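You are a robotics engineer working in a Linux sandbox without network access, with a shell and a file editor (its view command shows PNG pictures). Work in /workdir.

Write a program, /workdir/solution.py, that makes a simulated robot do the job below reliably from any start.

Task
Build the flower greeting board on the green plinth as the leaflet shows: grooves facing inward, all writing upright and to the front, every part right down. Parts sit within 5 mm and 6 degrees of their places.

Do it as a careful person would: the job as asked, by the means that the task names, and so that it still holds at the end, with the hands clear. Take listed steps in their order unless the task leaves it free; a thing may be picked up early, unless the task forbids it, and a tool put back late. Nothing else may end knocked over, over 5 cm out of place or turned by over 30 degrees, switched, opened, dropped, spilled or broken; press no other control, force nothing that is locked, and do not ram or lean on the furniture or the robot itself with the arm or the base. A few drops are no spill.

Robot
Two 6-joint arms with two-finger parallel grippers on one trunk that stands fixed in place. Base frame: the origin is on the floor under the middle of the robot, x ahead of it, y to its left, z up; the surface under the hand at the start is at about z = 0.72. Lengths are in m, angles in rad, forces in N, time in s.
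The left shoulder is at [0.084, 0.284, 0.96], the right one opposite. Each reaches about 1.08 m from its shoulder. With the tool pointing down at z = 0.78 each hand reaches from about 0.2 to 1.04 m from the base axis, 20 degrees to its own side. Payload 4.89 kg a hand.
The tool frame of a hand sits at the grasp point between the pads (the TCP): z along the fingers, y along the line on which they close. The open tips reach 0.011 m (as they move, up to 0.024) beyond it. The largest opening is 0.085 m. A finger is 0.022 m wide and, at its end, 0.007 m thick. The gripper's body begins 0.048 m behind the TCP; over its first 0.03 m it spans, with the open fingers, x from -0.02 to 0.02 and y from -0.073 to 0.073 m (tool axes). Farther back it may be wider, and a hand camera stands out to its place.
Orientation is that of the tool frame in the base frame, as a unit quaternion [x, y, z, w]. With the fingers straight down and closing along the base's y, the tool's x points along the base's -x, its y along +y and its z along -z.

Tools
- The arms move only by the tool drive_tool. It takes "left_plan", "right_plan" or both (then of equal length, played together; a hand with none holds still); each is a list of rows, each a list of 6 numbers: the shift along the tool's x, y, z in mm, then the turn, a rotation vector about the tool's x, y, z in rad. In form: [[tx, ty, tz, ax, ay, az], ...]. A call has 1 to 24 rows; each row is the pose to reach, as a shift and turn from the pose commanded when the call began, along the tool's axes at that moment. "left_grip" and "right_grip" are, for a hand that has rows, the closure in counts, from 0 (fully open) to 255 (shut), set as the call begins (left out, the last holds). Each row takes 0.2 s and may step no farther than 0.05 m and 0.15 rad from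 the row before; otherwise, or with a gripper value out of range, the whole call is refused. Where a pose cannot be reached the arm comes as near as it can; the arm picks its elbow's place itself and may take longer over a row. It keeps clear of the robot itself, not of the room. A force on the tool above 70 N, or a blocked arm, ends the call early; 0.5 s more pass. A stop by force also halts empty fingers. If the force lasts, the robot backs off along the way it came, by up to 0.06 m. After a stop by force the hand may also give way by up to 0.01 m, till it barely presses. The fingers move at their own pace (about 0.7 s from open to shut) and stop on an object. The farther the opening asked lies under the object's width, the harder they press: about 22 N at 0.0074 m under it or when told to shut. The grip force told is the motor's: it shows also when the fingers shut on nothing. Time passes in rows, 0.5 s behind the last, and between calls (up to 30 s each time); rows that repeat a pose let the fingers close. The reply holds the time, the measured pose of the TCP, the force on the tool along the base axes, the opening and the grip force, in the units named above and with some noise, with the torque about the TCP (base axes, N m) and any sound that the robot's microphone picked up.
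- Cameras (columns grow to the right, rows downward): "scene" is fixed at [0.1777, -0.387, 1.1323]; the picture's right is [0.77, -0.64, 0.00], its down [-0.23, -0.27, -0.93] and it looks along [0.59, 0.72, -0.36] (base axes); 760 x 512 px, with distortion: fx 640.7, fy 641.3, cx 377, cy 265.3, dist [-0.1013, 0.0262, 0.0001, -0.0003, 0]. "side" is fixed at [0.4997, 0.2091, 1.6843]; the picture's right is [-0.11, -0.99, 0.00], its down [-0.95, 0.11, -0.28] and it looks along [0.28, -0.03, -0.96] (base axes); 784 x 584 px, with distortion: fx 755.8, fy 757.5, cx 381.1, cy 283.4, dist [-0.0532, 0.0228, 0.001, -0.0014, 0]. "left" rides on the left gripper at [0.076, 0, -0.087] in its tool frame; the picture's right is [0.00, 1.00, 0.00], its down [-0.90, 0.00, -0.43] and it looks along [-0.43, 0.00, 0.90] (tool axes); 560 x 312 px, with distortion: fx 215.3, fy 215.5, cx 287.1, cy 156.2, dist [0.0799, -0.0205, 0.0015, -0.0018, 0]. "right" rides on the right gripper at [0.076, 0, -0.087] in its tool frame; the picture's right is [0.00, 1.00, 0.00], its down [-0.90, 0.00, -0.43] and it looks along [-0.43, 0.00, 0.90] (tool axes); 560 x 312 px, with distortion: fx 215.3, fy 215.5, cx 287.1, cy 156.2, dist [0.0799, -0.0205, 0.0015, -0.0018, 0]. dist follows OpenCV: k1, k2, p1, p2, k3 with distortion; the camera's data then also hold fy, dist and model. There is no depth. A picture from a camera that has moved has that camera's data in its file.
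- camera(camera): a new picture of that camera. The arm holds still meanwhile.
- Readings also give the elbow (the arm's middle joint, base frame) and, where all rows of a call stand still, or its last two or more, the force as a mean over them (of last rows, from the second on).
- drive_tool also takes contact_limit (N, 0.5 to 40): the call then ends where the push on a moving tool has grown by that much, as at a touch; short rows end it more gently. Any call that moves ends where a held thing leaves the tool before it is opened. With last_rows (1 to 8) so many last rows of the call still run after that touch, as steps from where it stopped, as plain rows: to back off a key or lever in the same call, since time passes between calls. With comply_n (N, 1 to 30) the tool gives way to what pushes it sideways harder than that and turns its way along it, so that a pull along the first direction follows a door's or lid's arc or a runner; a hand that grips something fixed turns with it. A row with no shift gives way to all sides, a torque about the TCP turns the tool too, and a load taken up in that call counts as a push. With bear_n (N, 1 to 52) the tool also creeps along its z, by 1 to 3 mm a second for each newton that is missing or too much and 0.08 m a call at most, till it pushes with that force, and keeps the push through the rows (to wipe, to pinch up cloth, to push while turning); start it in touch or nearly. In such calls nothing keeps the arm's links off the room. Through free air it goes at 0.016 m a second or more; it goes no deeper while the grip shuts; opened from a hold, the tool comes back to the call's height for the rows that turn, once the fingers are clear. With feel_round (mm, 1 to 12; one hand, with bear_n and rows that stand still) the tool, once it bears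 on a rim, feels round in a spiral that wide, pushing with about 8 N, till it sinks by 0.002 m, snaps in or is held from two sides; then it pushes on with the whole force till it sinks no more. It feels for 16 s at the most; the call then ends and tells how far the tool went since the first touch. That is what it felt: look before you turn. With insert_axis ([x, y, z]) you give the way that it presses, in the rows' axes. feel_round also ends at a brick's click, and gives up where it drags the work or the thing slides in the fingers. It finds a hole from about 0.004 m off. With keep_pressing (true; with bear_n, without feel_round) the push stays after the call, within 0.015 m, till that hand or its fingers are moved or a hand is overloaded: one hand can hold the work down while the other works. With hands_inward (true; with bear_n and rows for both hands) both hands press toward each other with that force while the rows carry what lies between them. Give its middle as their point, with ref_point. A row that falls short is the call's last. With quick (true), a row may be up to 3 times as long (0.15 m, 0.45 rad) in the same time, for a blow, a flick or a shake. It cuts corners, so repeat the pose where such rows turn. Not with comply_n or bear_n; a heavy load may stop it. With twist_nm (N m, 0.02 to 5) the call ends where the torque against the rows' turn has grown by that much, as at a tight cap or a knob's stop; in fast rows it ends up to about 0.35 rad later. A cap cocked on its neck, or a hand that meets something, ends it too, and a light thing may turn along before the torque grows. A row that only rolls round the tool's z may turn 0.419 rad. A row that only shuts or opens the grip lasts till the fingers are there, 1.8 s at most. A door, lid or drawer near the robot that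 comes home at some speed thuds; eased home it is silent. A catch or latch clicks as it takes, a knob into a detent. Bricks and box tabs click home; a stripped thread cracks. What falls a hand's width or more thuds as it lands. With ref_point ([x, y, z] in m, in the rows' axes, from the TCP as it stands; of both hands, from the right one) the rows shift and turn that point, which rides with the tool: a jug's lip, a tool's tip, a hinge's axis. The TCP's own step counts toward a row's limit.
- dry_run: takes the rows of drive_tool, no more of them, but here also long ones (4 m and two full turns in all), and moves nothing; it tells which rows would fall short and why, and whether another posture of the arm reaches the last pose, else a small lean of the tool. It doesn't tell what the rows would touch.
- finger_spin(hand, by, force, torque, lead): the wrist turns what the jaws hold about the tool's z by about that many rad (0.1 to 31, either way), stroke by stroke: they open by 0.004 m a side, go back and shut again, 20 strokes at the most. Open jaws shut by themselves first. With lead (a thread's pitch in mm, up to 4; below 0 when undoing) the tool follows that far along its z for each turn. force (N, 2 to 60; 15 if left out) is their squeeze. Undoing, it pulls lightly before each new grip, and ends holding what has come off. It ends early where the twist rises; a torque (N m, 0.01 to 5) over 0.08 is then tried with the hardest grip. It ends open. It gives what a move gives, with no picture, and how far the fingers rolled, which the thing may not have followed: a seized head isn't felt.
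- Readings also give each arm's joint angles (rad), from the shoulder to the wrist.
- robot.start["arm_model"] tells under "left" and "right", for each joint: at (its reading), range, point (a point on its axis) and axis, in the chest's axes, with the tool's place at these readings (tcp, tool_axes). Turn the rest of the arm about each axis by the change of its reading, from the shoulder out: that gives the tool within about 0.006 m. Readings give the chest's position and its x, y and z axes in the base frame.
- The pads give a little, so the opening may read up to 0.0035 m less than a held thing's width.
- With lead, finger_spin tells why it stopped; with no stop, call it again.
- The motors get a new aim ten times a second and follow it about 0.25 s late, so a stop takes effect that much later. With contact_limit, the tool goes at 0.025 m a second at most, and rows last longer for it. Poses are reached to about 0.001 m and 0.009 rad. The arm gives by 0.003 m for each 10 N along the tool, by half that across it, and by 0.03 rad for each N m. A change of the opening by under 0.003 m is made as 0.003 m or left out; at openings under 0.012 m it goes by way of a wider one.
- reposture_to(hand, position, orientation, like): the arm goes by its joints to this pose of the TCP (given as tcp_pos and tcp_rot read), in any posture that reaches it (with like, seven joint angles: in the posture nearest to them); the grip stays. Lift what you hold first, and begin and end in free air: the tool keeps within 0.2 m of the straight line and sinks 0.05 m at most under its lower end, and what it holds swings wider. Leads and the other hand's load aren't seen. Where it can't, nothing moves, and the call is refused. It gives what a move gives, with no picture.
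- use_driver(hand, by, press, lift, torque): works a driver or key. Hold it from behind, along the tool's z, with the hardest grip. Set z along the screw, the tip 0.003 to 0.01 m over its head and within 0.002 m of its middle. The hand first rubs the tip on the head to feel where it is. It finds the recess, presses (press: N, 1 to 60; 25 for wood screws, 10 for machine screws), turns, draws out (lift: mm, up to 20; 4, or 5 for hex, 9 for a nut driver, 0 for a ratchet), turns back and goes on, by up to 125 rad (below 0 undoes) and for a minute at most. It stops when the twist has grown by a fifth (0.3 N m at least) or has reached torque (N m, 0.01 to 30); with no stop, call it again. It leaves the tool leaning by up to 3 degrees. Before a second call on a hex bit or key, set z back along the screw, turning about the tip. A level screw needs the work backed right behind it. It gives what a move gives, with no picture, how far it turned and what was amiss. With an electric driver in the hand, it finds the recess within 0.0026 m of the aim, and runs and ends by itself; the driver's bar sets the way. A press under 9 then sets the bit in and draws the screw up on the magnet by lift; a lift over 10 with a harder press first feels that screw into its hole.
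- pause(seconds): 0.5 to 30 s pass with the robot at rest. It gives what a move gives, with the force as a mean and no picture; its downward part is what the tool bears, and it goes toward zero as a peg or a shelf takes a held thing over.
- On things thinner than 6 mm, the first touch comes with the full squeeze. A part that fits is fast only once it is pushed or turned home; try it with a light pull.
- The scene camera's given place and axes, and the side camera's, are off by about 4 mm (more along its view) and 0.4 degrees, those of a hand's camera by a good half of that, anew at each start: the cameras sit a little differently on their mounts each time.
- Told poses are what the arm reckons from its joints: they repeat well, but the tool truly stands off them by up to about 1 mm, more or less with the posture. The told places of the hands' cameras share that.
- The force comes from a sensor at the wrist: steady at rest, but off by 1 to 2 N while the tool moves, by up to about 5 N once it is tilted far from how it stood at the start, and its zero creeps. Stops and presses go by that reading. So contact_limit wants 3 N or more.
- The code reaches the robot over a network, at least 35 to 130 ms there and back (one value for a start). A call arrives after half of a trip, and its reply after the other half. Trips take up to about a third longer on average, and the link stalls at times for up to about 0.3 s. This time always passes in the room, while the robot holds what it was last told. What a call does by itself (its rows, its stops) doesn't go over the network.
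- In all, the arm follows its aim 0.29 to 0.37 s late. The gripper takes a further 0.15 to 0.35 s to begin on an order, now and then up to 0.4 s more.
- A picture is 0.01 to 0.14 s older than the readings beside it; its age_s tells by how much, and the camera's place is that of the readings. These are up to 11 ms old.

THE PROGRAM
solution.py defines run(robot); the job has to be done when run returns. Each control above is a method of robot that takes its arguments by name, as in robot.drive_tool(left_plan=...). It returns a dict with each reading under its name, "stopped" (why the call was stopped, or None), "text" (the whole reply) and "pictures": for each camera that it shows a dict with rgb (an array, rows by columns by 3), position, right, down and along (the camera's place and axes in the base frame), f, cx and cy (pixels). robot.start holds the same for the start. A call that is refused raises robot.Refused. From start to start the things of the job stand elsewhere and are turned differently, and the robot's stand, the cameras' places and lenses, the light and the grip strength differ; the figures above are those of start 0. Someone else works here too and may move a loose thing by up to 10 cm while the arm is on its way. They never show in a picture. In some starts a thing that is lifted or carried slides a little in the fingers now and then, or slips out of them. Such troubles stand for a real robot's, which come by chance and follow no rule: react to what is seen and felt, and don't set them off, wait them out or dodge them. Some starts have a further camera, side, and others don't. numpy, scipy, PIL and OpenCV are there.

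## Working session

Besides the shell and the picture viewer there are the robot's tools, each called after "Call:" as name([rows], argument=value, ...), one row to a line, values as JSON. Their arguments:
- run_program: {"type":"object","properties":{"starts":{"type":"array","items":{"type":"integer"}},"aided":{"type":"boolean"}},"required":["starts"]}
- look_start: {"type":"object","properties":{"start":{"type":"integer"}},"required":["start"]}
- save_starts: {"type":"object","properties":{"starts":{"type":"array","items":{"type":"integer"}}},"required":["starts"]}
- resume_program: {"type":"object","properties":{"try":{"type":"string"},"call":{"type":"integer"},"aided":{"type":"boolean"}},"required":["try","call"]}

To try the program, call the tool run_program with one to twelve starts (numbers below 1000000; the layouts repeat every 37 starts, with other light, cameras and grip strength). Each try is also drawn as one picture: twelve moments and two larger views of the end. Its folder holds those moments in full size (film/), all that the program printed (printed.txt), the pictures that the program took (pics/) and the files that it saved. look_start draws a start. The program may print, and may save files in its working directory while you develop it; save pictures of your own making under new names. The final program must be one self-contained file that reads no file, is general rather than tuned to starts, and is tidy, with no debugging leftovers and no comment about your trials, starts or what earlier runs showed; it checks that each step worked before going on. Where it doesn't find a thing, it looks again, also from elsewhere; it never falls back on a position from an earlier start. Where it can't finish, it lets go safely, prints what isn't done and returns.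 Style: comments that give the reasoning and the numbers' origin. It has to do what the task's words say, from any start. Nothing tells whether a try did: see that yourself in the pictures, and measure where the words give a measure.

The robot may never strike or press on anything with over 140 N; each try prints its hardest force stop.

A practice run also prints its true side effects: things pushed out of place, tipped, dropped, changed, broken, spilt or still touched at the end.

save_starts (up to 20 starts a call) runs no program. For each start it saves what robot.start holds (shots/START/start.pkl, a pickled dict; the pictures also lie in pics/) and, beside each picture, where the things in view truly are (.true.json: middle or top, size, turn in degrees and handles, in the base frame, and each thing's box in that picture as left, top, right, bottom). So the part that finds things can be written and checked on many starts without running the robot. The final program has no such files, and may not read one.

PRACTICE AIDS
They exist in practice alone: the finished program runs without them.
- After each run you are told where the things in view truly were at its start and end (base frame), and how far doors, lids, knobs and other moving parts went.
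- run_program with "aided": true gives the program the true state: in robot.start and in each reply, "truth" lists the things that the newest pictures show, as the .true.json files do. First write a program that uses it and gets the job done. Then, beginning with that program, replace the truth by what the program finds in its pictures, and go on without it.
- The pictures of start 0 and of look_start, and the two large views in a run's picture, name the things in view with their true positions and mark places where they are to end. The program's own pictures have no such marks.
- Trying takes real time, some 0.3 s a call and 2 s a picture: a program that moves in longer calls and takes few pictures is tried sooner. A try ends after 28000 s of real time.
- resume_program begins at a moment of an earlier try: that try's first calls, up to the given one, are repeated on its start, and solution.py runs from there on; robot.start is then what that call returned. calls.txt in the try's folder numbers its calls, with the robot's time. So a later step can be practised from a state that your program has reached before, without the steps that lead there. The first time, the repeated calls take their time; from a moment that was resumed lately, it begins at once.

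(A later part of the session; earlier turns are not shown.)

```bash
cd /workdir; cat > tab2.py <<'E'
import json,glob,pickle,sys
import numpy as np
for s in range(37):
    st=pickle.load(open(f'shots/{s}/start.pkl','rb'))
    th={}
    for f in glob.glob(f'shots/{s}/pics/*.true.json'):
        for t in json.load(open(f))['things']:
            th[(t['name'],tuple(t['centre']))]=t
    def g(n): return [t for k,t in sorted(th.items()) if n in t['name']]
    def f(n): return ' '.join('(%.3f %.3f %d)'%(t['centre'][0],t['centre'][1],t['yaw']) for t in g(n))
    print(s,len(st['pictures']),'L',np.round(st['left_tcp_pos'],2),'R',np.round(st['right_tcp_pos'],2),st['left_tcp_rot'],'plinth',f('plinth'),'red',f('red lett'),'post',f('post'),'crown',f('crown'),'posy',f('posy'), 'card', f('card'))
E
python3 tab2.py
python3 - <<'E'
import cv2,numpy as np
for k in range(0,37,12):
    ims=[]
    for s in range(k,min(k+12,37)):
        im=cv2.imread(f'/workdir/shots/{s}/pics/000_side.png'); im=cv2.resize(im,(588,438)); cv2.putText(im,str(s),(10,30),0,1,(0,0,255),2); ims.append(im)
    while len(ims)<12: ims.append(ims[0]*0)
    cv2.imwrite(f'/workdir/m_side{k}.png',np.vstack([np.hstack(ims[i:i+3]) for i in range(0,12,3)]))
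E
```

```text
0 4 L [0.5  0.36 1.01] R [ 0.55 -0.1   1.  ] [0.0, 1.0, 0.0, 0.0] plinth (0.760 0.220 -86) red (0.618 0.405 -90) post (0.735 -0.095 -180) (0.735 -0.015 -180) crown (0.650 0.127 86) posy (0.802 0.005 -14) (0.868 -0.002 -126) card (0.620 -0.055 -90)
1 4 L [0.74 0.32 0.97] R [ 0.66 -0.25  1.05] [0.0, 1.0, 0.0, 0.0] plinth (0.833 0.124 -92) red (0.668 0.355 -90) post (0.785 -0.145 -180) (0.785 -0.065 -180) crown (0.697 0.096 -105) posy (0.856 -0.063 -177) (0.963 -0.087 89) card (0.670 -0.105 -90)
2 4 L [0.67 0.4  0.99] R [ 0.54 -0.16  1.06] [0.0, 1.0, 0.0, 0.0] plinth (0.814 0.177 -88) red (0.618 0.355 -90) post (0.735 -0.145 -180) (0.735 -0.065 -180) crown (0.664 0.085 -102) posy (0.791 -0.029 90) (0.832 -0.145 97) card (0.620 -0.105 -90)
3 4 L [0.59 0.32 1.02] R [ 0.55 -0.12  1.02] [0.0, 1.0, 0.0, 0.001] plinth (0.789 0.151 -90) red (0.618 0.355 -90) post (0.735 -0.145 -180) (0.735 -0.065 -180) crown (0.634 0.076 106) posy (0.841 -0.101 46) (0.909 -0.047 65) card (0.620 -0.105 -90)
4 4 L [0.56 0.28 0.97] R [ 0.68 -0.2   1.  ] [0.0, 1.0, 0.0, 0.0] plinth (0.856 0.216 -94) red (0.668 0.405 -90) post (0.785 -0.095 -180) (0.785 -0.015 -180) crown (0.709 0.129 -113) posy (0.835 -0.008 162) (0.898 0.022 -16) card (0.670 -0.055 -90)
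5 4 L [0.51 0.32 1.05] R [ 0.62 -0.19  0.97] [0.0, 1.0, 0.0, 0.0] plinth (0.851 0.136 -80) red (0.668 0.355 -90) post (0.785 -0.145 -180) (0.785 -0.065 -180) crown (0.659 0.103 95) posy (0.734 0.034 114) (0.883 -0.188 79) card (0.670 -0.105 -90)
6 4 L [0.54 0.57 1.01] R [0.55 0.08 1.  ] [0.0, 1.0, 0.0, 0.0] plinth (0.454 0.648 -36) red (0.221 0.653 -45) post (0.601 0.438 -135) (0.658 0.382 -135) crown (0.389 0.480 -48) posy (0.528 0.285 79) (0.561 0.509 43) card (0.548 0.329 -45)
7 4 L [0.58 0.3  1.02] R [ 0.52 -0.2   1.01] [-0.001, 1.0, 0.0, -0.001] plinth (0.810 0.137 -95) red (0.618 0.355 -90) post (0.735 -0.145 -180) (0.735 -0.065 -180) crown (0.622 0.118 -88) posy (0.621 -0.206 -45) (0.845 -0.042 -35) card (0.620 -0.105 -90)
8 4 L [0.55 0.23 0.97] R [ 0.52 -0.21  1.07] [0.0, 1.0, 0.0, 0.0] plinth (0.810 0.113 -87) red (0.618 0.355 -90) post (0.735 -0.145 -180) (0.735 -0.065 -180) crown (0.600 0.097 -82) posy (0.624 -0.247 -7) (0.688 0.031 45) card (0.620 -0.105 -90)
9 4 L [0.56 0.06 1.06] R [ 0.57 -0.38  1.04] [0.0, 1.0, 0.0, 0.0] plinth (0.842 -0.274 -144) red (0.900 0.027 -135) post (0.629 -0.410 135) (0.686 -0.353 135) crown (0.694 -0.147 -135) posy (0.565 -0.254 171) (0.737 -0.202 85) card (0.576 -0.300 -135)
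10 4 L [0.56 0.05 1.06] R [ 0.57 -0.42  1.06] [-0.001, 1.0, 0.0, -0.001] plinth (0.886 -0.212 -137) red (0.900 0.027 -135) post (0.629 -0.410 135) (0.686 -0.353 135) crown (0.731 -0.185 -123) posy (0.656 -0.150 33) (0.756 -0.370 -13) card (0.576 -0.300 -135)
11 4 L [0.57 0.26 0.99] R [ 0.53 -0.18  0.99] [0.0, 1.0, 0.0, 0.0] plinth (0.817 0.123 -84) red (0.668 0.355 -90) post (0.785 -0.145 -180) (0.785 -0.065 -180) crown (0.675 0.099 -77) posy (0.898 -0.152 132) (0.951 -0.039 169) card (0.670 -0.105 -90)
12 4 L [0.62 0.37 1.02] R [ 0.55 -0.13  0.97] [0.0, 1.0, 0.0, 0.0] plinth (0.762 0.210 -87) red (0.618 0.405 -90) post (0.735 -0.095 -180) (0.735 -0.015 -180) crown (0.635 0.155 -99) posy (0.637 -0.142 93) (0.899 -0.017 59) card (0.620 -0.055 -90)
13 4 L [0.58 0.32 1.05] R [ 0.58 -0.25  0.97] [0.0, 1.0, 0.0, 0.0] plinth (0.786 0.159 -106) red (0.618 0.355 -90) post (0.735 -0.145 -180) (0.735 -0.065 -180) crown (0.590 0.112 -92) posy (0.600 -0.234 105) (0.927 -0.036 139) card (0.620 -0.105 -90)
14 4 L [0.58 0.24 1.02] R [ 0.53 -0.18  1.01] [0.0, 1.0, 0.0, 0.0] plinth (0.770 0.164 -99) red (0.618 0.355 -90) post (0.735 -0.145 -180) (0.735 -0.065 -180) crown (0.629 0.116 -90) posy (0.803 -0.083 57) (0.809 -0.171 -100) card (0.620 -0.105 -90)
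15 4 L [0.52 0.41 1.05] R [ 0.54 -0.13  0.97] [0.0, 1.0, 0.0, 0.0] plinth (0.834 0.260 -97) red (0.668 0.455 -90) post (0.785 -0.045 -180) (0.785 0.035 -180) crown (0.730 0.207 -88) posy (0.621 0.010 -171) (0.905 -0.043 -118) card (0.670 -0.005 -90)
16 4 L [0.51 0.23 1.05] R [ 0.61 -0.22  1.  ] [0.0, 1.0, 0.0, 0.0] plinth (0.800 0.153 -97) red (0.618 0.355 -90) post (0.735 -0.145 -180) (0.735 -0.065 -180) crown (0.591 0.097 -86) posy (0.596 -0.242 118) (0.696 0.109 18) card (0.620 -0.105 -90)
17 4 L [0.55 0.26 1.01] R [ 0.52 -0.21  0.99] [-0.003, 1.0, -0.001, 0.001] plinth (0.767 0.129 -83) red (0.618 0.355 -90) post (0.735 -0.145 -180) (0.735 -0.065 -180) crown (0.625 0.081 85) posy (0.684 -0.188 -113) (0.853 -0.054 -13) card (0.620 -0.105 -90)
18 4 L [0.53 0.38 0.98] R [ 0.56 -0.08  1.06] [0.0, 1.0, 0.0, 0.0] plinth (0.852 0.175 -93) red (0.668 0.405 -90) post (0.785 -0.095 -180) (0.785 -0.015 -180) crown (0.670 0.150 -90) posy (0.623 0.072 93) (0.747 0.130 154) card (0.670 -0.055 -90)
19 4 L [0.57 0.28 1.04] R [ 0.69 -0.26  0.97] [0.0, 1.0, 0.0, 0.0] plinth (0.818 0.099 -97) red (0.668 0.355 -90) post (0.785 -0.145 -180) (0.785 -0.065 -180) crown (0.677 0.094 81) posy (0.631 -0.149 -23) (0.894 -0.146 -122) card (0.670 -0.105 -90)
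20 4 L [0.5  0.33 1.07] R [ 0.54 -0.15  1.03] [0.0, 1.0, 0.0, 0.0] plinth (0.838 0.168 -89) red (0.668 0.355 -90) post (0.785 -0.145 -180) (0.785 -0.065 -180) crown (0.653 0.094 -96) posy (0.721 0.079 -53) (0.915 -0.044 -139) card (0.670 -0.105 -90)
21 4 L [0.55 0.34 0.97] R [ 0.54 -0.15  1.01] [0.0, 1.0, 0.0, 0.0] plinth (0.810 0.161 -86) red (0.618 0.405 -90) post (0.735 -0.095 -180) (0.735 -0.015 -180) crown (0.602 0.128 -87) posy (0.699 0.129 -123) (0.700 0.044 -164) card (0.620 -0.055 -90)
22 4 L [0.55 0.31 1.04] R [ 0.61 -0.12  1.01] [0.0, 1.0, 0.001, -0.001] plinth (0.847 0.204 -98) red (0.668 0.405 -90) post (0.785 -0.095 -180) (0.785 -0.015 -180) crown (0.622 0.334 92) posy (0.712 0.066 107) (0.960 0.017 177) card (0.670 -0.055 -90)
23 4 L [ 0.56 -0.02  1.03] R [ 0.33 -0.5   1.02] [0.0, 1.0, 0.0, 0.0] plinth (0.656 -0.453 59) red (0.653 -0.221 -135) post (0.382 -0.657 135) (0.439 -0.601 135) crown (0.444 -0.413 -133) posy (0.415 -0.537 114) (0.522 -0.593 177) card (0.329 -0.548 -135)
24 4 L [0.56 0.3  1.03] R [ 0.52 -0.21  1.02] [0.0, 1.0, 0.0, -0.001] plinth (0.751 0.162 -83) red (0.618 0.405 -90) post (0.735 -0.095 -180) (0.735 -0.015 -180) crown (0.603 0.148 -94) posy (0.613 -0.149 -2) (0.831 -0.120 -93) card (0.620 -0.055 -90)
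25 4 L [0.65 0.25 1.01] R [ 0.59 -0.22  1.03] [0.0, 1.0, -0.001, 0.001] plinth (0.844 0.155 -103) red (0.668 0.355 -90) post (0.785 -0.145 -180) (0.785 -0.065 -180) crown (0.679 0.117 -60) posy (0.735 -0.170 14) (0.863 -0.122 -116) card (0.670 -0.105 -90)
26 4 L [0.63 0.4  1.04] R [ 0.54 -0.16  1.06] [0.0, 1.0, 0.0, 0.0] plinth (0.789 0.167 -95) red (0.618 0.355 -90) post (0.735 -0.145 -180) (0.735 -0.065 -180) crown (0.590 0.123 -80) posy (0.672 0.168 121) (0.675 -0.026 57) card (0.620 -0.105 -90)
27 4 L [0.53 0.31 1.03] R [ 0.63 -0.24  1.04] [-0.001, 1.0, 0.0, 0.0] plinth (0.774 0.180 -84) red (0.618 0.355 -90) post (0.735 -0.145 -180) (0.735 -0.065 -180) crown (0.635 0.125 -86) posy (0.586 -0.207 -27) (0.827 -0.050 -45) card (0.620 -0.105 -90)
28 4 L [0.65 0.42 1.06] R [ 0.67 -0.27  1.04] [0.0, 1.0, 0.0, -0.001] plinth (0.792 0.104 -86) red (0.618 0.355 -90) post (0.735 -0.145 -180) (0.735 -0.065 -180) crown (0.622 0.109 -86) posy (0.686 0.148 -37) (0.871 -0.095 -37) card (0.620 -0.105 -90)
29 4 L [0.53 0.44 0.99] R [ 0.56 -0.06  1.06] [0.0, 1.0, 0.001, 0.0] plinth (0.797 0.325 96) red (0.618 0.455 -90) post (0.735 -0.045 -180) (0.735 0.035 -180) crown (0.640 0.201 -98) posy (0.782 -0.023 47) (0.828 0.116 124) card (0.620 -0.005 -90)
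30 4 L [0.54 0.42 1.02] R [ 0.54 -0.14  1.07] [0.0, 1.0, 0.0, 0.0] plinth (0.785 0.207 -94) red (0.618 0.355 -90) post (0.735 -0.145 -180) (0.735 -0.065 -180) crown (0.589 0.106 -92) posy (0.679 0.161 86) (0.759 0.028 -34) card (0.620 -0.105 -90)
31 4 L [0.63 0.43 1.07] R [ 0.53 -0.19  1.06] [0.0, 1.0, 0.0, 0.0] plinth (0.793 0.139 -81) red (0.618 0.355 -90) post (0.735 -0.145 -180) (0.735 -0.065 -180) crown (0.615 0.106 95) posy (0.682 0.134 -17) (0.876 -0.079 -69) card (0.620 -0.105 -90)
32 4 L [ 0.56 -0.02  1.01] R [ 0.21 -0.91  1.05] [-0.001, 1.0, 0.0, 0.0] plinth (0.648 -0.469 -131) red (0.653 -0.221 -135) post (0.382 -0.657 135) (0.439 -0.601 135) crown (0.448 -0.409 -145) posy (0.467 -0.752 18) (0.510 -0.452 33) card (0.329 -0.548 -135)
33 4 L [0.59 0.32 1.03] R [ 0.71 -0.19  0.97] [0.0, 1.0, 0.0, 0.0] plinth (0.827 0.224 -84) red (0.668 0.455 -90) post (0.785 -0.045 -180) (0.785 0.035 -180) crown (0.690 0.197 87) posy (0.831 -0.090 95) (0.913 0.043 -11) card (0.670 -0.005 -90)
34 4 L [0.55 0.23 0.98] R [ 0.71 -0.26  0.98] [0.0, 1.0, 0.0, 0.0] plinth (0.781 0.162 -100) red (0.618 0.355 -90) post (0.735 -0.145 -180) (0.735 -0.065 -180) crown (0.644 0.124 -96) posy (0.817 -0.018 -133) (0.898 -0.151 -173) card (0.620 -0.105 -90)
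35 4 L [ 0.47 -0.08  1.  ] R [ 0.38 -0.46  0.99] [0.0, 1.0, 0.0, 0.0] plinth (0.589 -0.532 50) red (0.653 -0.221 -135) post (0.382 -0.657 135) (0.439 -0.601 135) crown (0.470 -0.371 50) posy (0.246 -0.624 -43) (0.458 -0.510 28) card (0.329 -0.548 -135)
36 4 L [0.55 0.37 1.03] R [ 0.58 -0.17  1.04] [0.0, 1.0, -0.001, 0.0] plinth (0.825 0.180 -95) red (0.668 0.355 -90) post (0.785 -0.145 -180) (0.785 -0.065 -180) crown (0.643 0.084 -85) posy (0.634 -0.069 -88) (0.773 0.001 33) card (0.670 -0.105 -90)
```

View /workdir/m_side0.png

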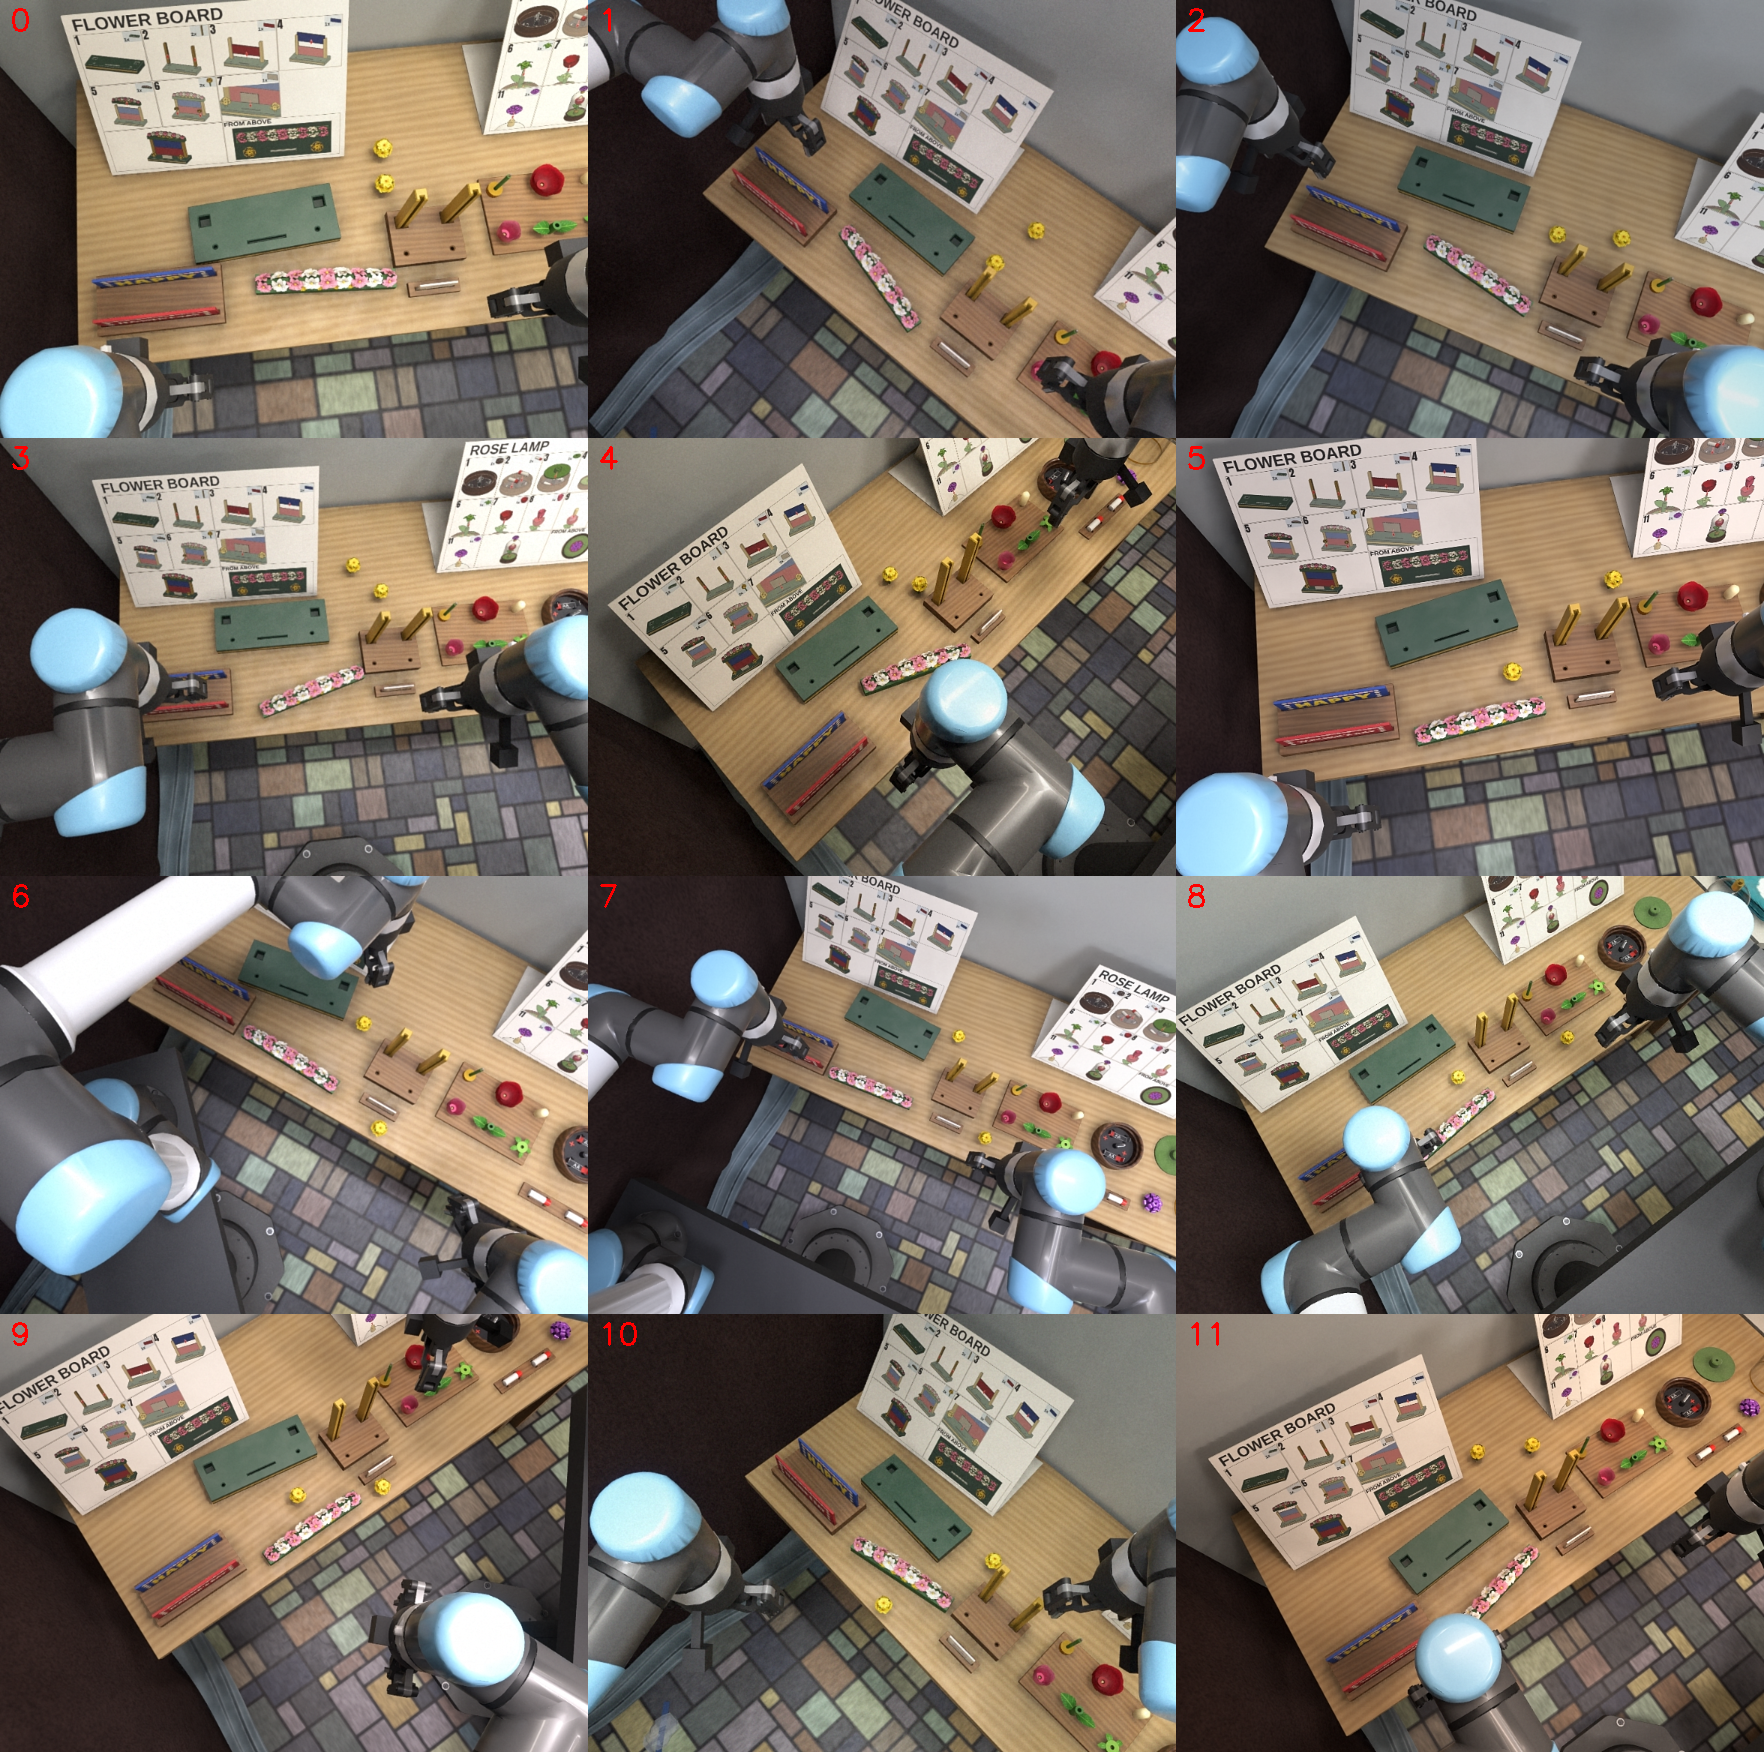

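View /workdir/m_side12.png

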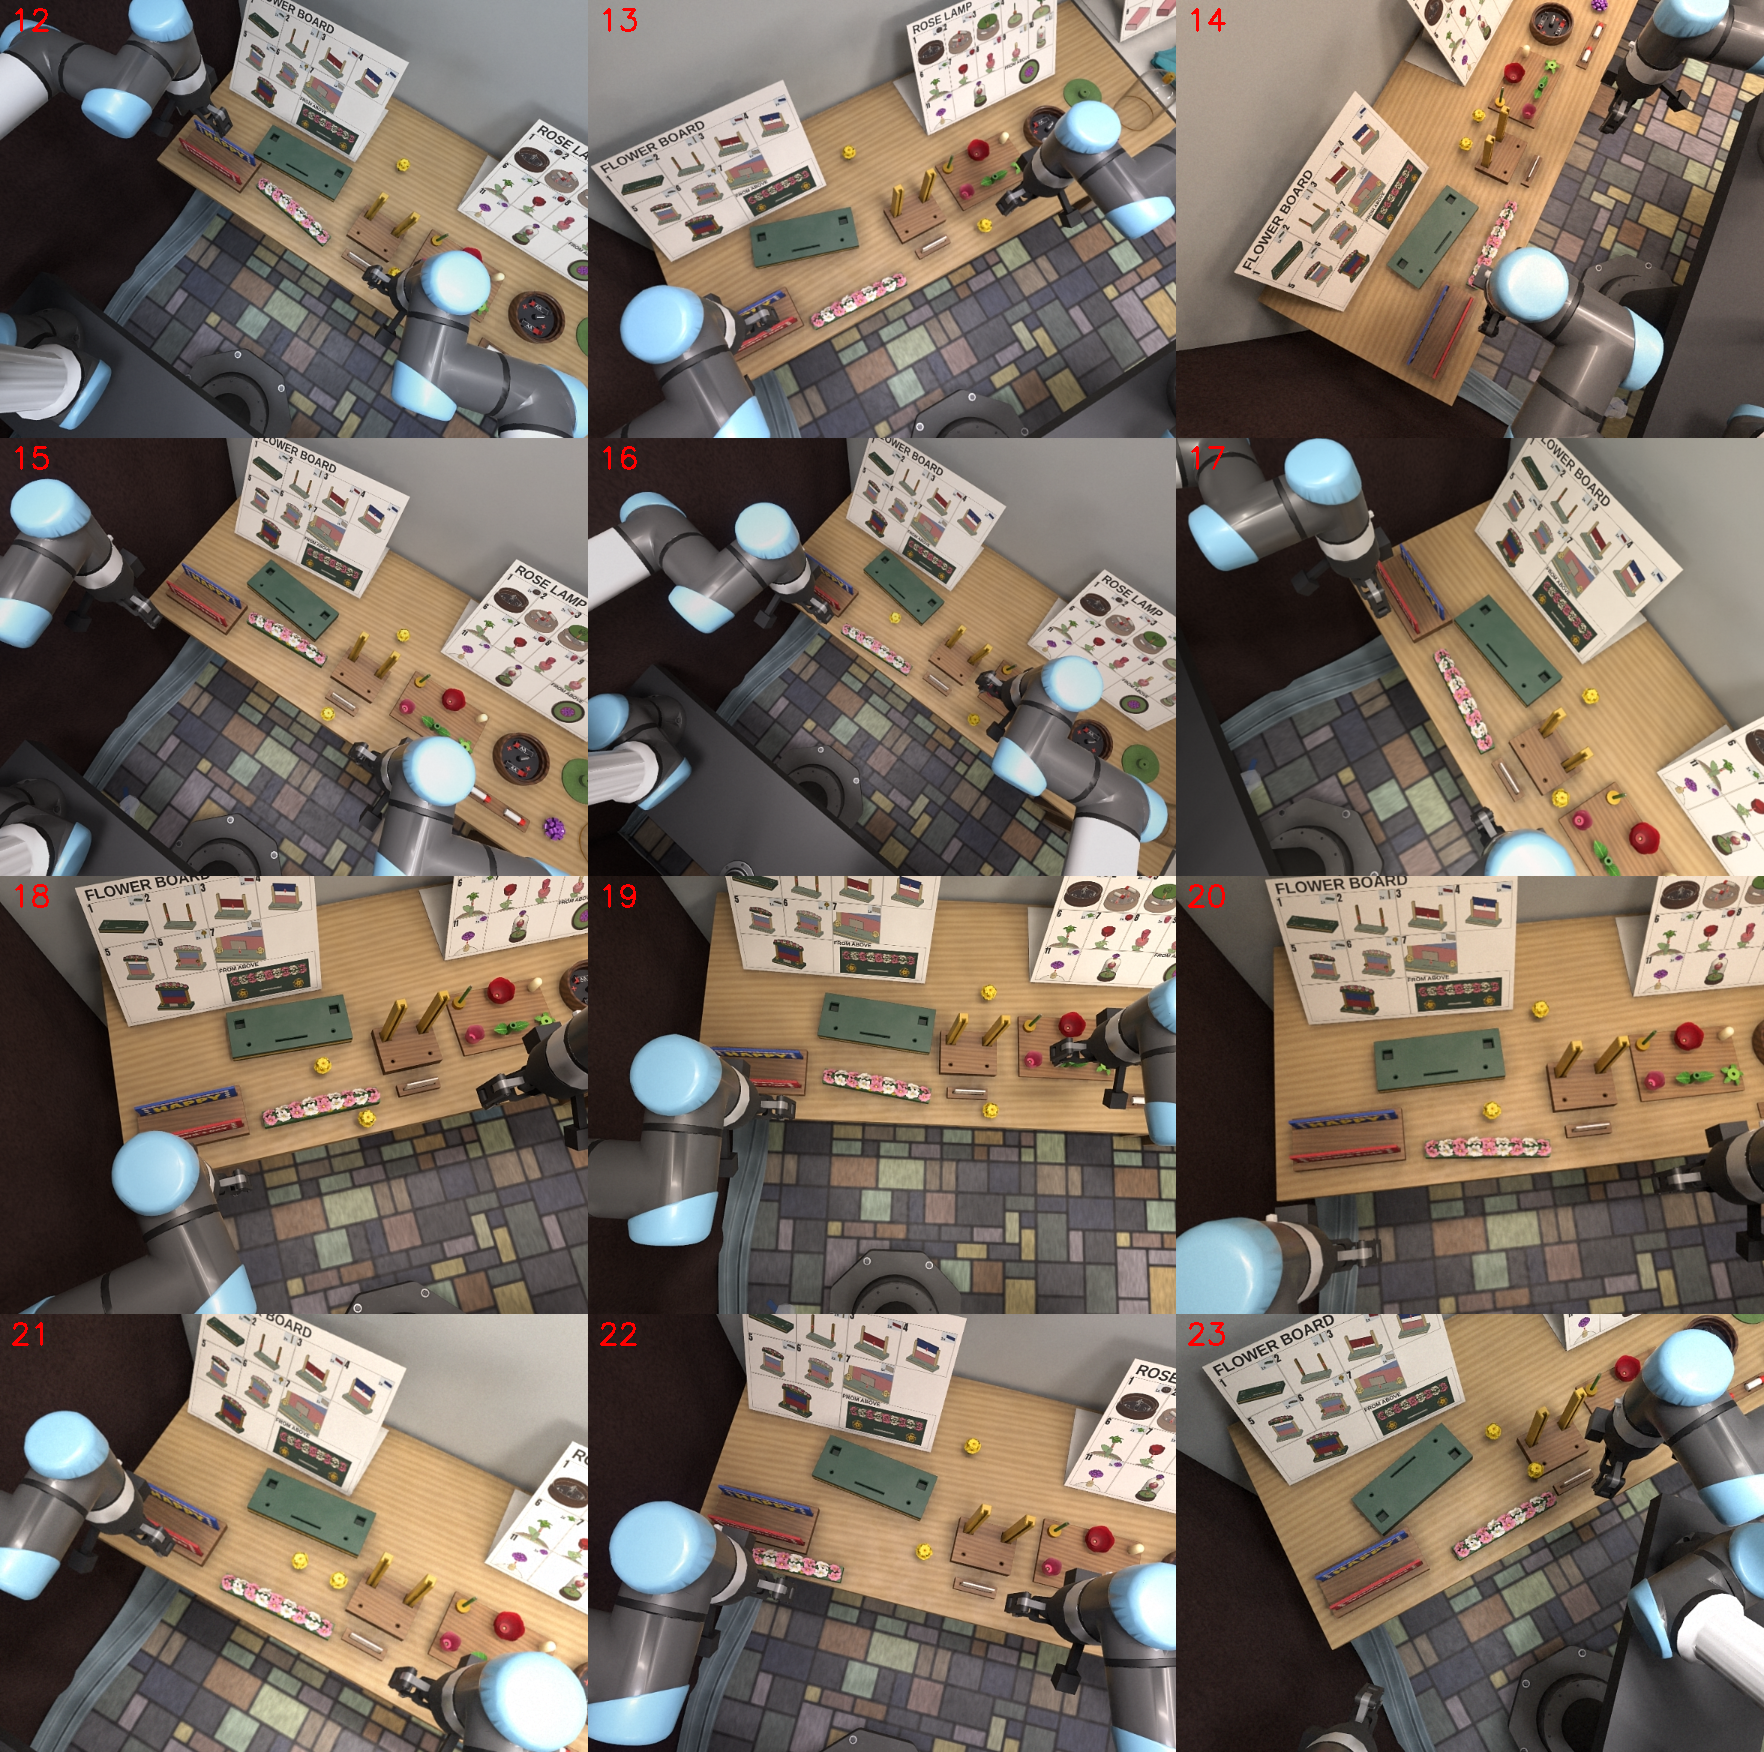

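View /workdir/m_side24.png

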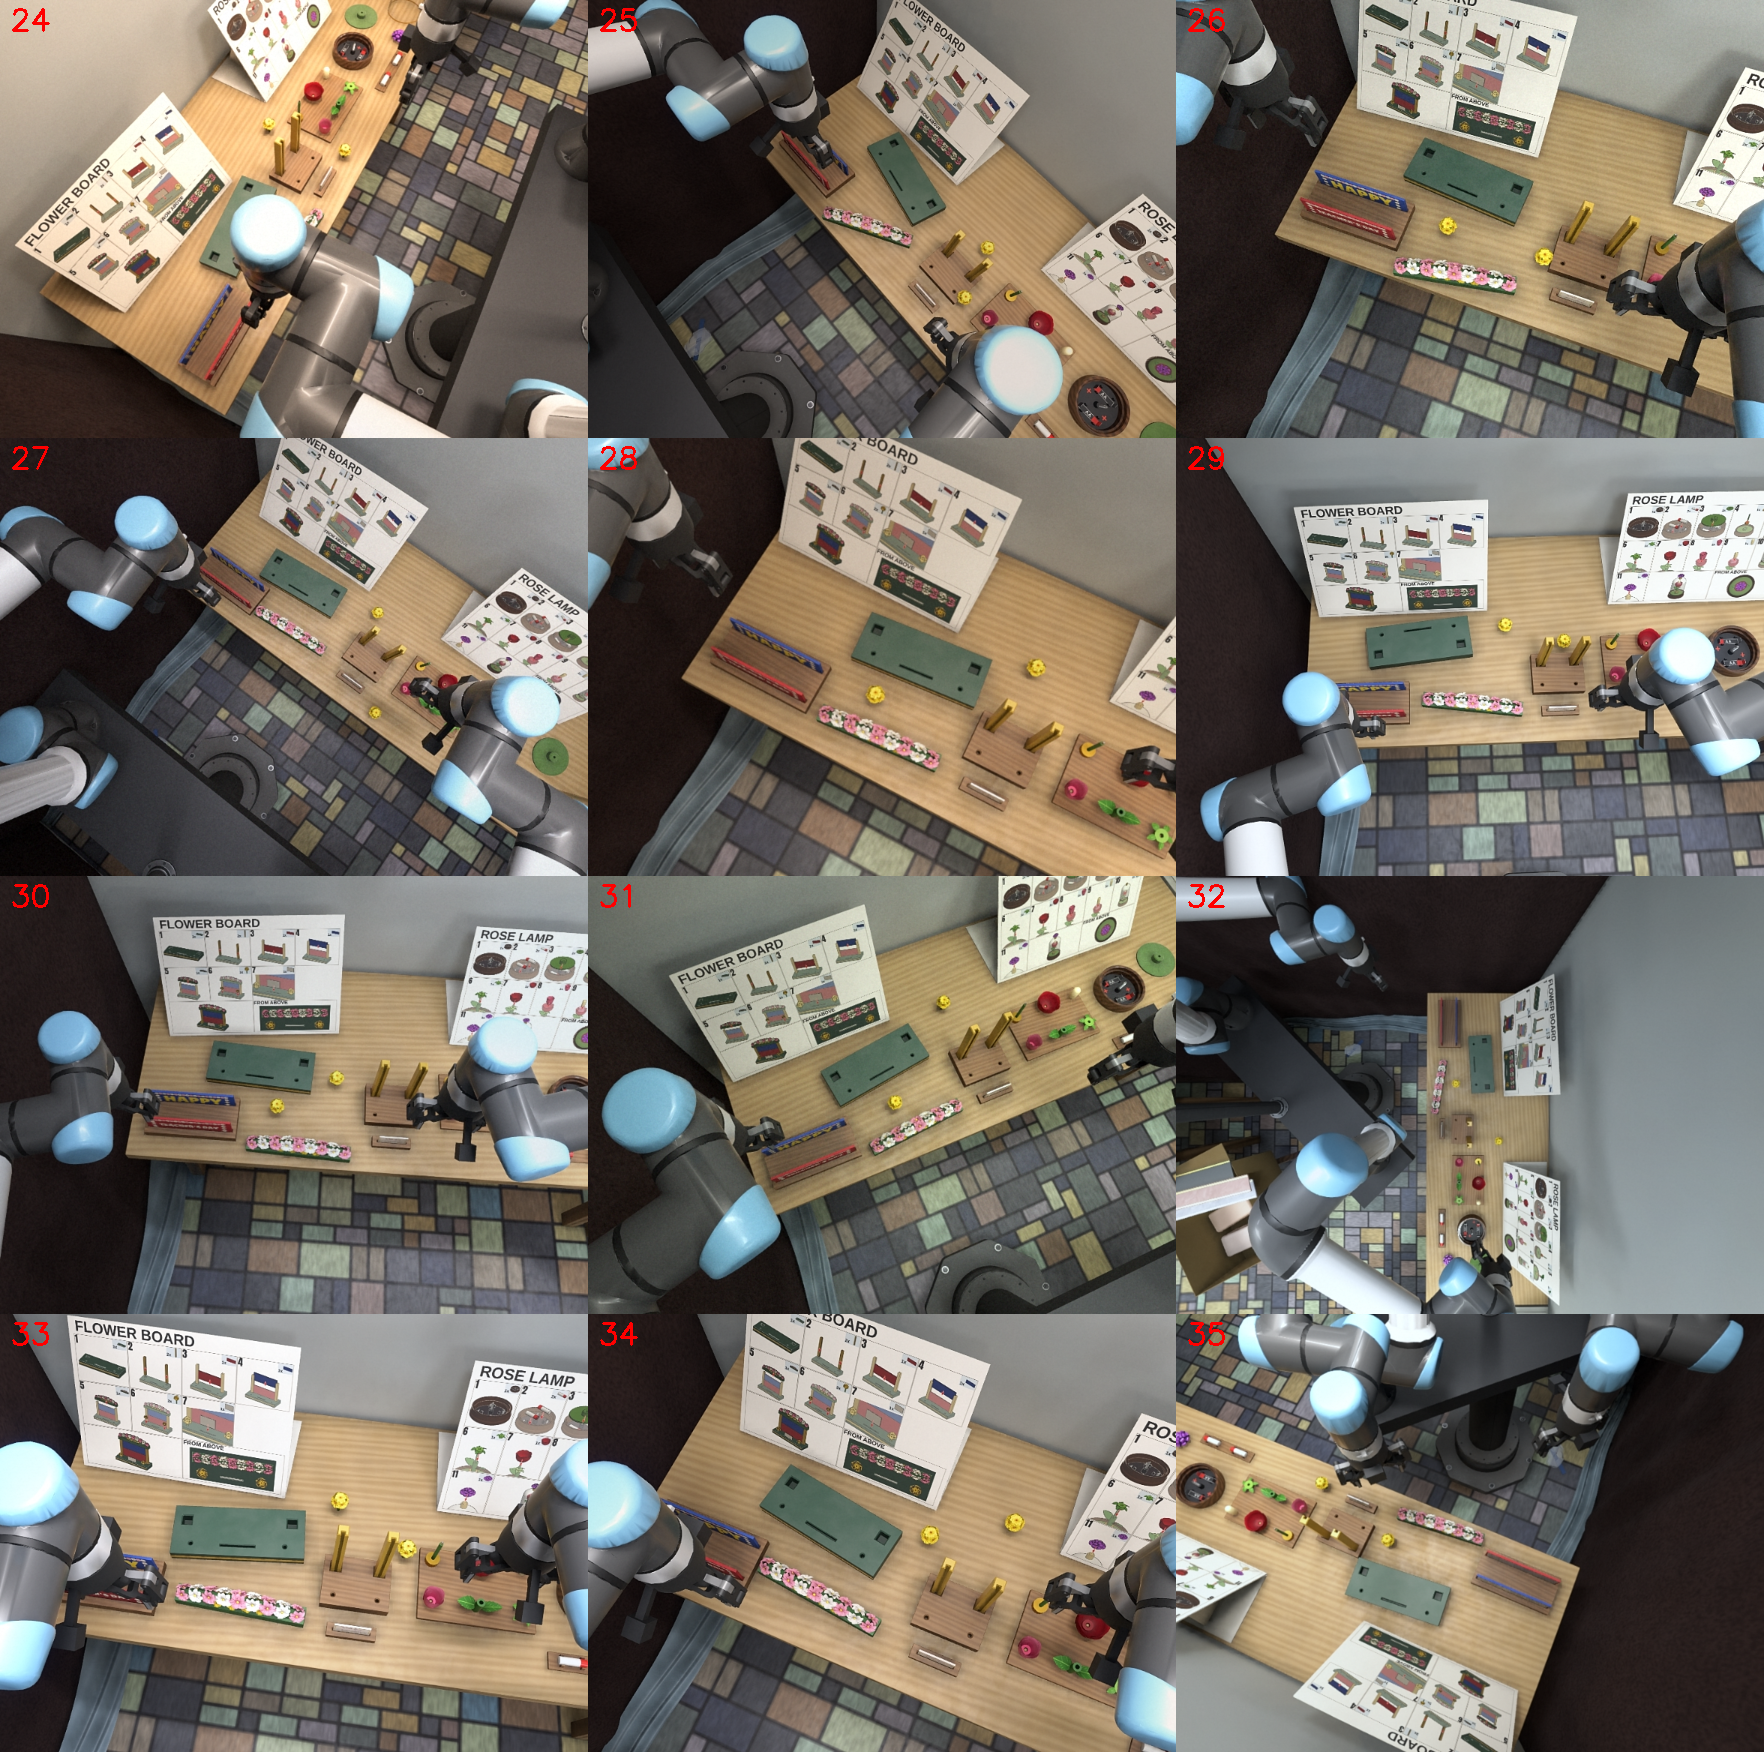

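```bash
cd /workdir; python3 - <<'E'
import cv2
im=cv2.imread('shots/0/pics/000_side.png')
cv2.imwrite('v.png',cv2.resize(im[0:240,70:480],None,fx=4,fy=4,interpolation=cv2.INTER_CUBIC))
E
```

```text
(no output)
```

View /workdir/v.png

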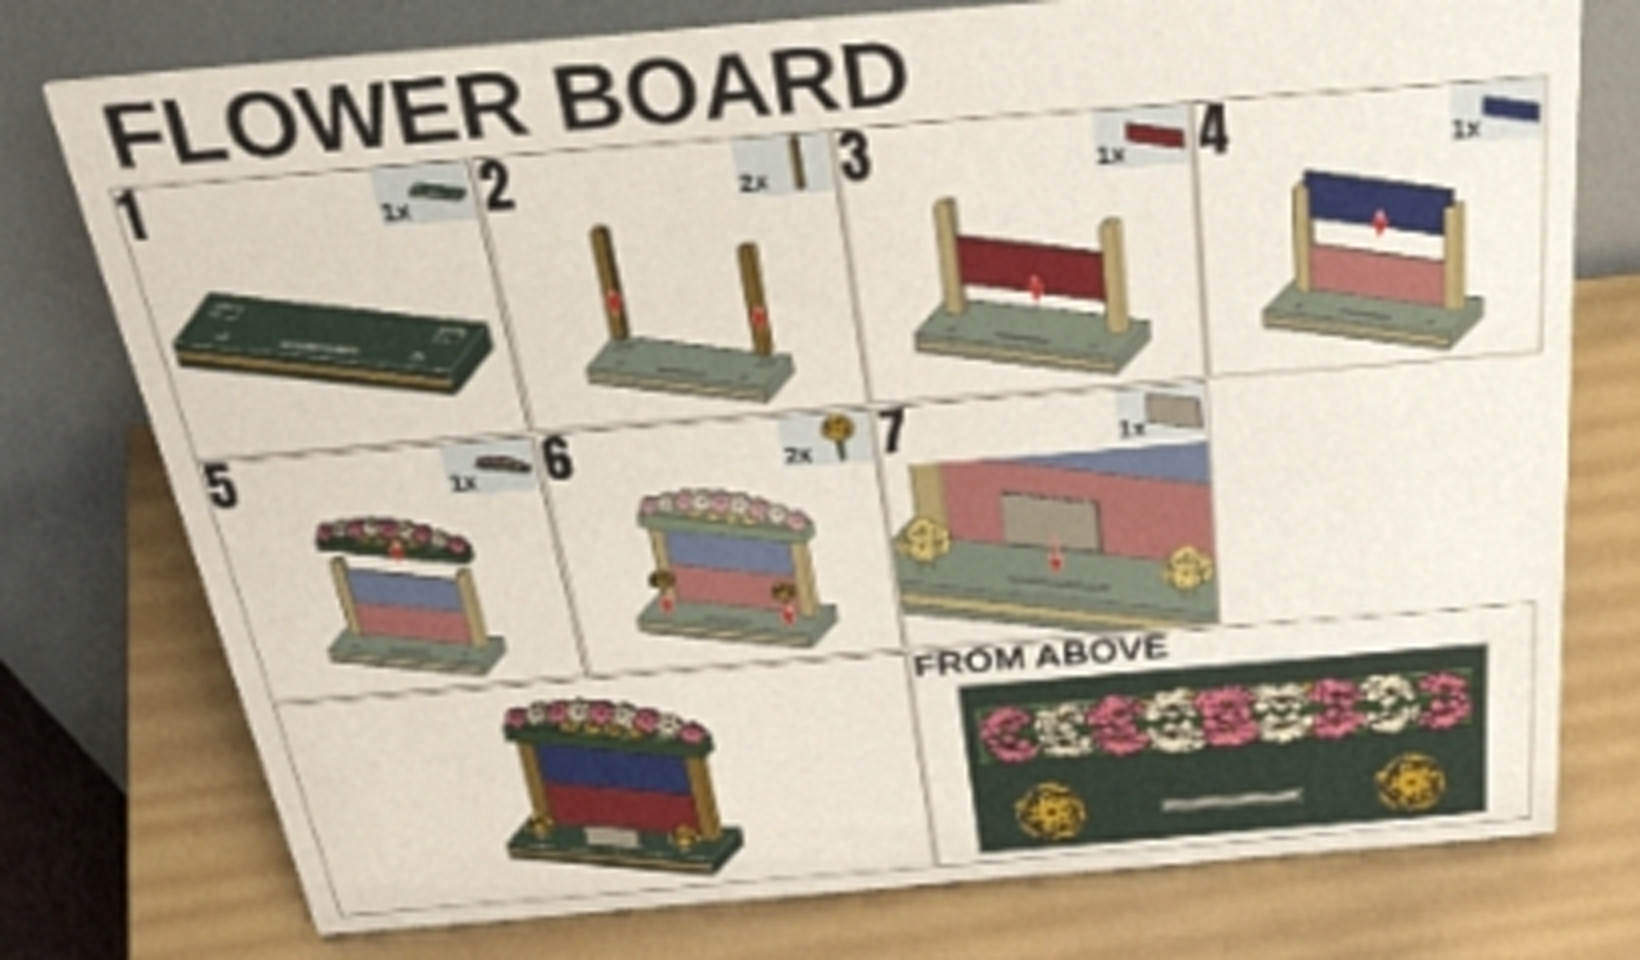

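```bash
cd /workdir; mkdir -p dev; cat > dev/xlib.py <<'E'
import numpy as np, cv2, pickle, time
from scipy.spatial.transform import Rotation as Rot
def down(yaw, pitch=0.0):
    """tool pointing down; yaw 0: camera on the -x side"""
    return Rot.from_euler('z',yaw).as_matrix()@np.diag([-1.,1,-1])@Rot.from_euler('y',pitch).as_matrix()
class Arm:
    def __init__(s,robot,h):
        s.r=robot; s.h=h; s.last=robot.start; s.sync()
    def sync(s):
        s.p=np.array(s.last[s.h+'_tcp_pos']); s.R=Rot.from_quat(s.last[s.h+'_tcp_rot']).as_matrix()
    def go(s,p=None,R=None,grip=None,step=0.04,hold=0,**kw):
        p=s.p if p is None else np.array(p,float); R=s.R if R is None else R
        while True:
            d=s.R.T@(p-s.p); w=Rot.from_matrix(s.R.T@R).as_rotvec()
            n=max(1,int(np.ceil(max(np.linalg.norm(d)/step,np.linalg.norm(w)/0.14))))
            m=min(n,24-hold)
            rows=[list(map(float,np.r_[d*1000*(i+1)/n,w*(i+1)/n])) for i in range(m)]
            rows+= [rows[-1]]*hold
            a={s.h+'_plan':rows}
            if grip is not None: a[s.h+'_grip']=int(grip)
            s.last=s.r.drive_tool(**a,**kw)
            s.p=s.p+s.R@d*m/n; s.R=s.R@Rot.from_rotvec(w*m/n).as_matrix()
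            if s.last['stopped']:
                print('stopped',s.last['stopped']); s.sync(); return s.last
            if m==n: return s.last
    def err(s):
        return np.round((np.array(s.last[s.h+'_tcp_pos'])-s.p)*1000,2), np.round(Rot.from_matrix(Rot.from_quat(s.last[s.h+'_tcp_rot']).as_matrix()@s.R.T).as_rotvec()*1000,1)
LOG=[]
def snap(arm,tag,cam=None):
    r=arm.r.camera(camera=cam or arm.h); r=dict(r); r['tag']=tag; r['cmd']=(arm.p.copy(),arm.R.copy()); LOG.append(r); return r
def save(): pickle.dump(LOG,open('log.pkl','wb'))
def truth(robot,name): return [t for t in robot.start['truth'] if name in t['name']]
E
cat dev/xlib.py > solution.py; cat >> solution.py <<'E'
def run(robot):
    print(robot.start['truth'] if isinstance(robot.start['truth'],list) else robot.start['truth'].keys())
    L=Arm(robot,'left'); R=Arm(robot,'right')
    r=R.go([0.5,-0.45,1.05]); print(r['text']); print(list(r.keys()), list(r['pictures'].keys()) if 'pictures' in r else None)
    r=L.go([0.76,0.22,1.0]); print(L.err())
    r=snap(L,'high'); print(r['text'])
    L.go([0.76,0.22,0.9]); print(L.err()); snap(L,'pl')
    L.go([0.76,0.22,0.82]); print(L.err());snap(L,'pl')
    L.go([0.80,0.315,0.79]); print(L.err());snap(L,'pl')
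    L.go([0.80,0.22,0.79]); print(L.err());snap(L,'pl')
    L.go([0.80,0.13,0.79]); print(L.err());snap(L,'pl')
    L.go([0.68,0.127,0.82]); print(L.err());snap(L,'crown')
    L.go([0.68,0.127,0.95]); 
    L.go([0.78,-0.015,0.93]); print(L.err());snap(L,'post')
    L.go([0.74,-0.015,0.93]); print(L.err());snap(L,'post')
    L.go([0.62,-0.055,0.95]); 
    L.go([0.65,-0.055,0.80]); print(L.err());snap(L,'card')
    L.go([0.62,-0.055,0.95]); 
    L.go([0.66,0.405,0.9]); 
    L.go([0.66,0.405,0.83]); print(L.err());snap(L,'rack')
    L.go([0.66,0.405,0.95]); 
    L.go([0.55,0.127,0.95],down(0,-0.5)); print(L.err()); snap(L,'tilt')
    snap(L,'scene','scene')
    r=robot.dry_run(left_plan=[[0,0,100,0,0,0],[0,0,900,0,0,0]]); print(r)
    save()
E
```

```text
(no output)
```

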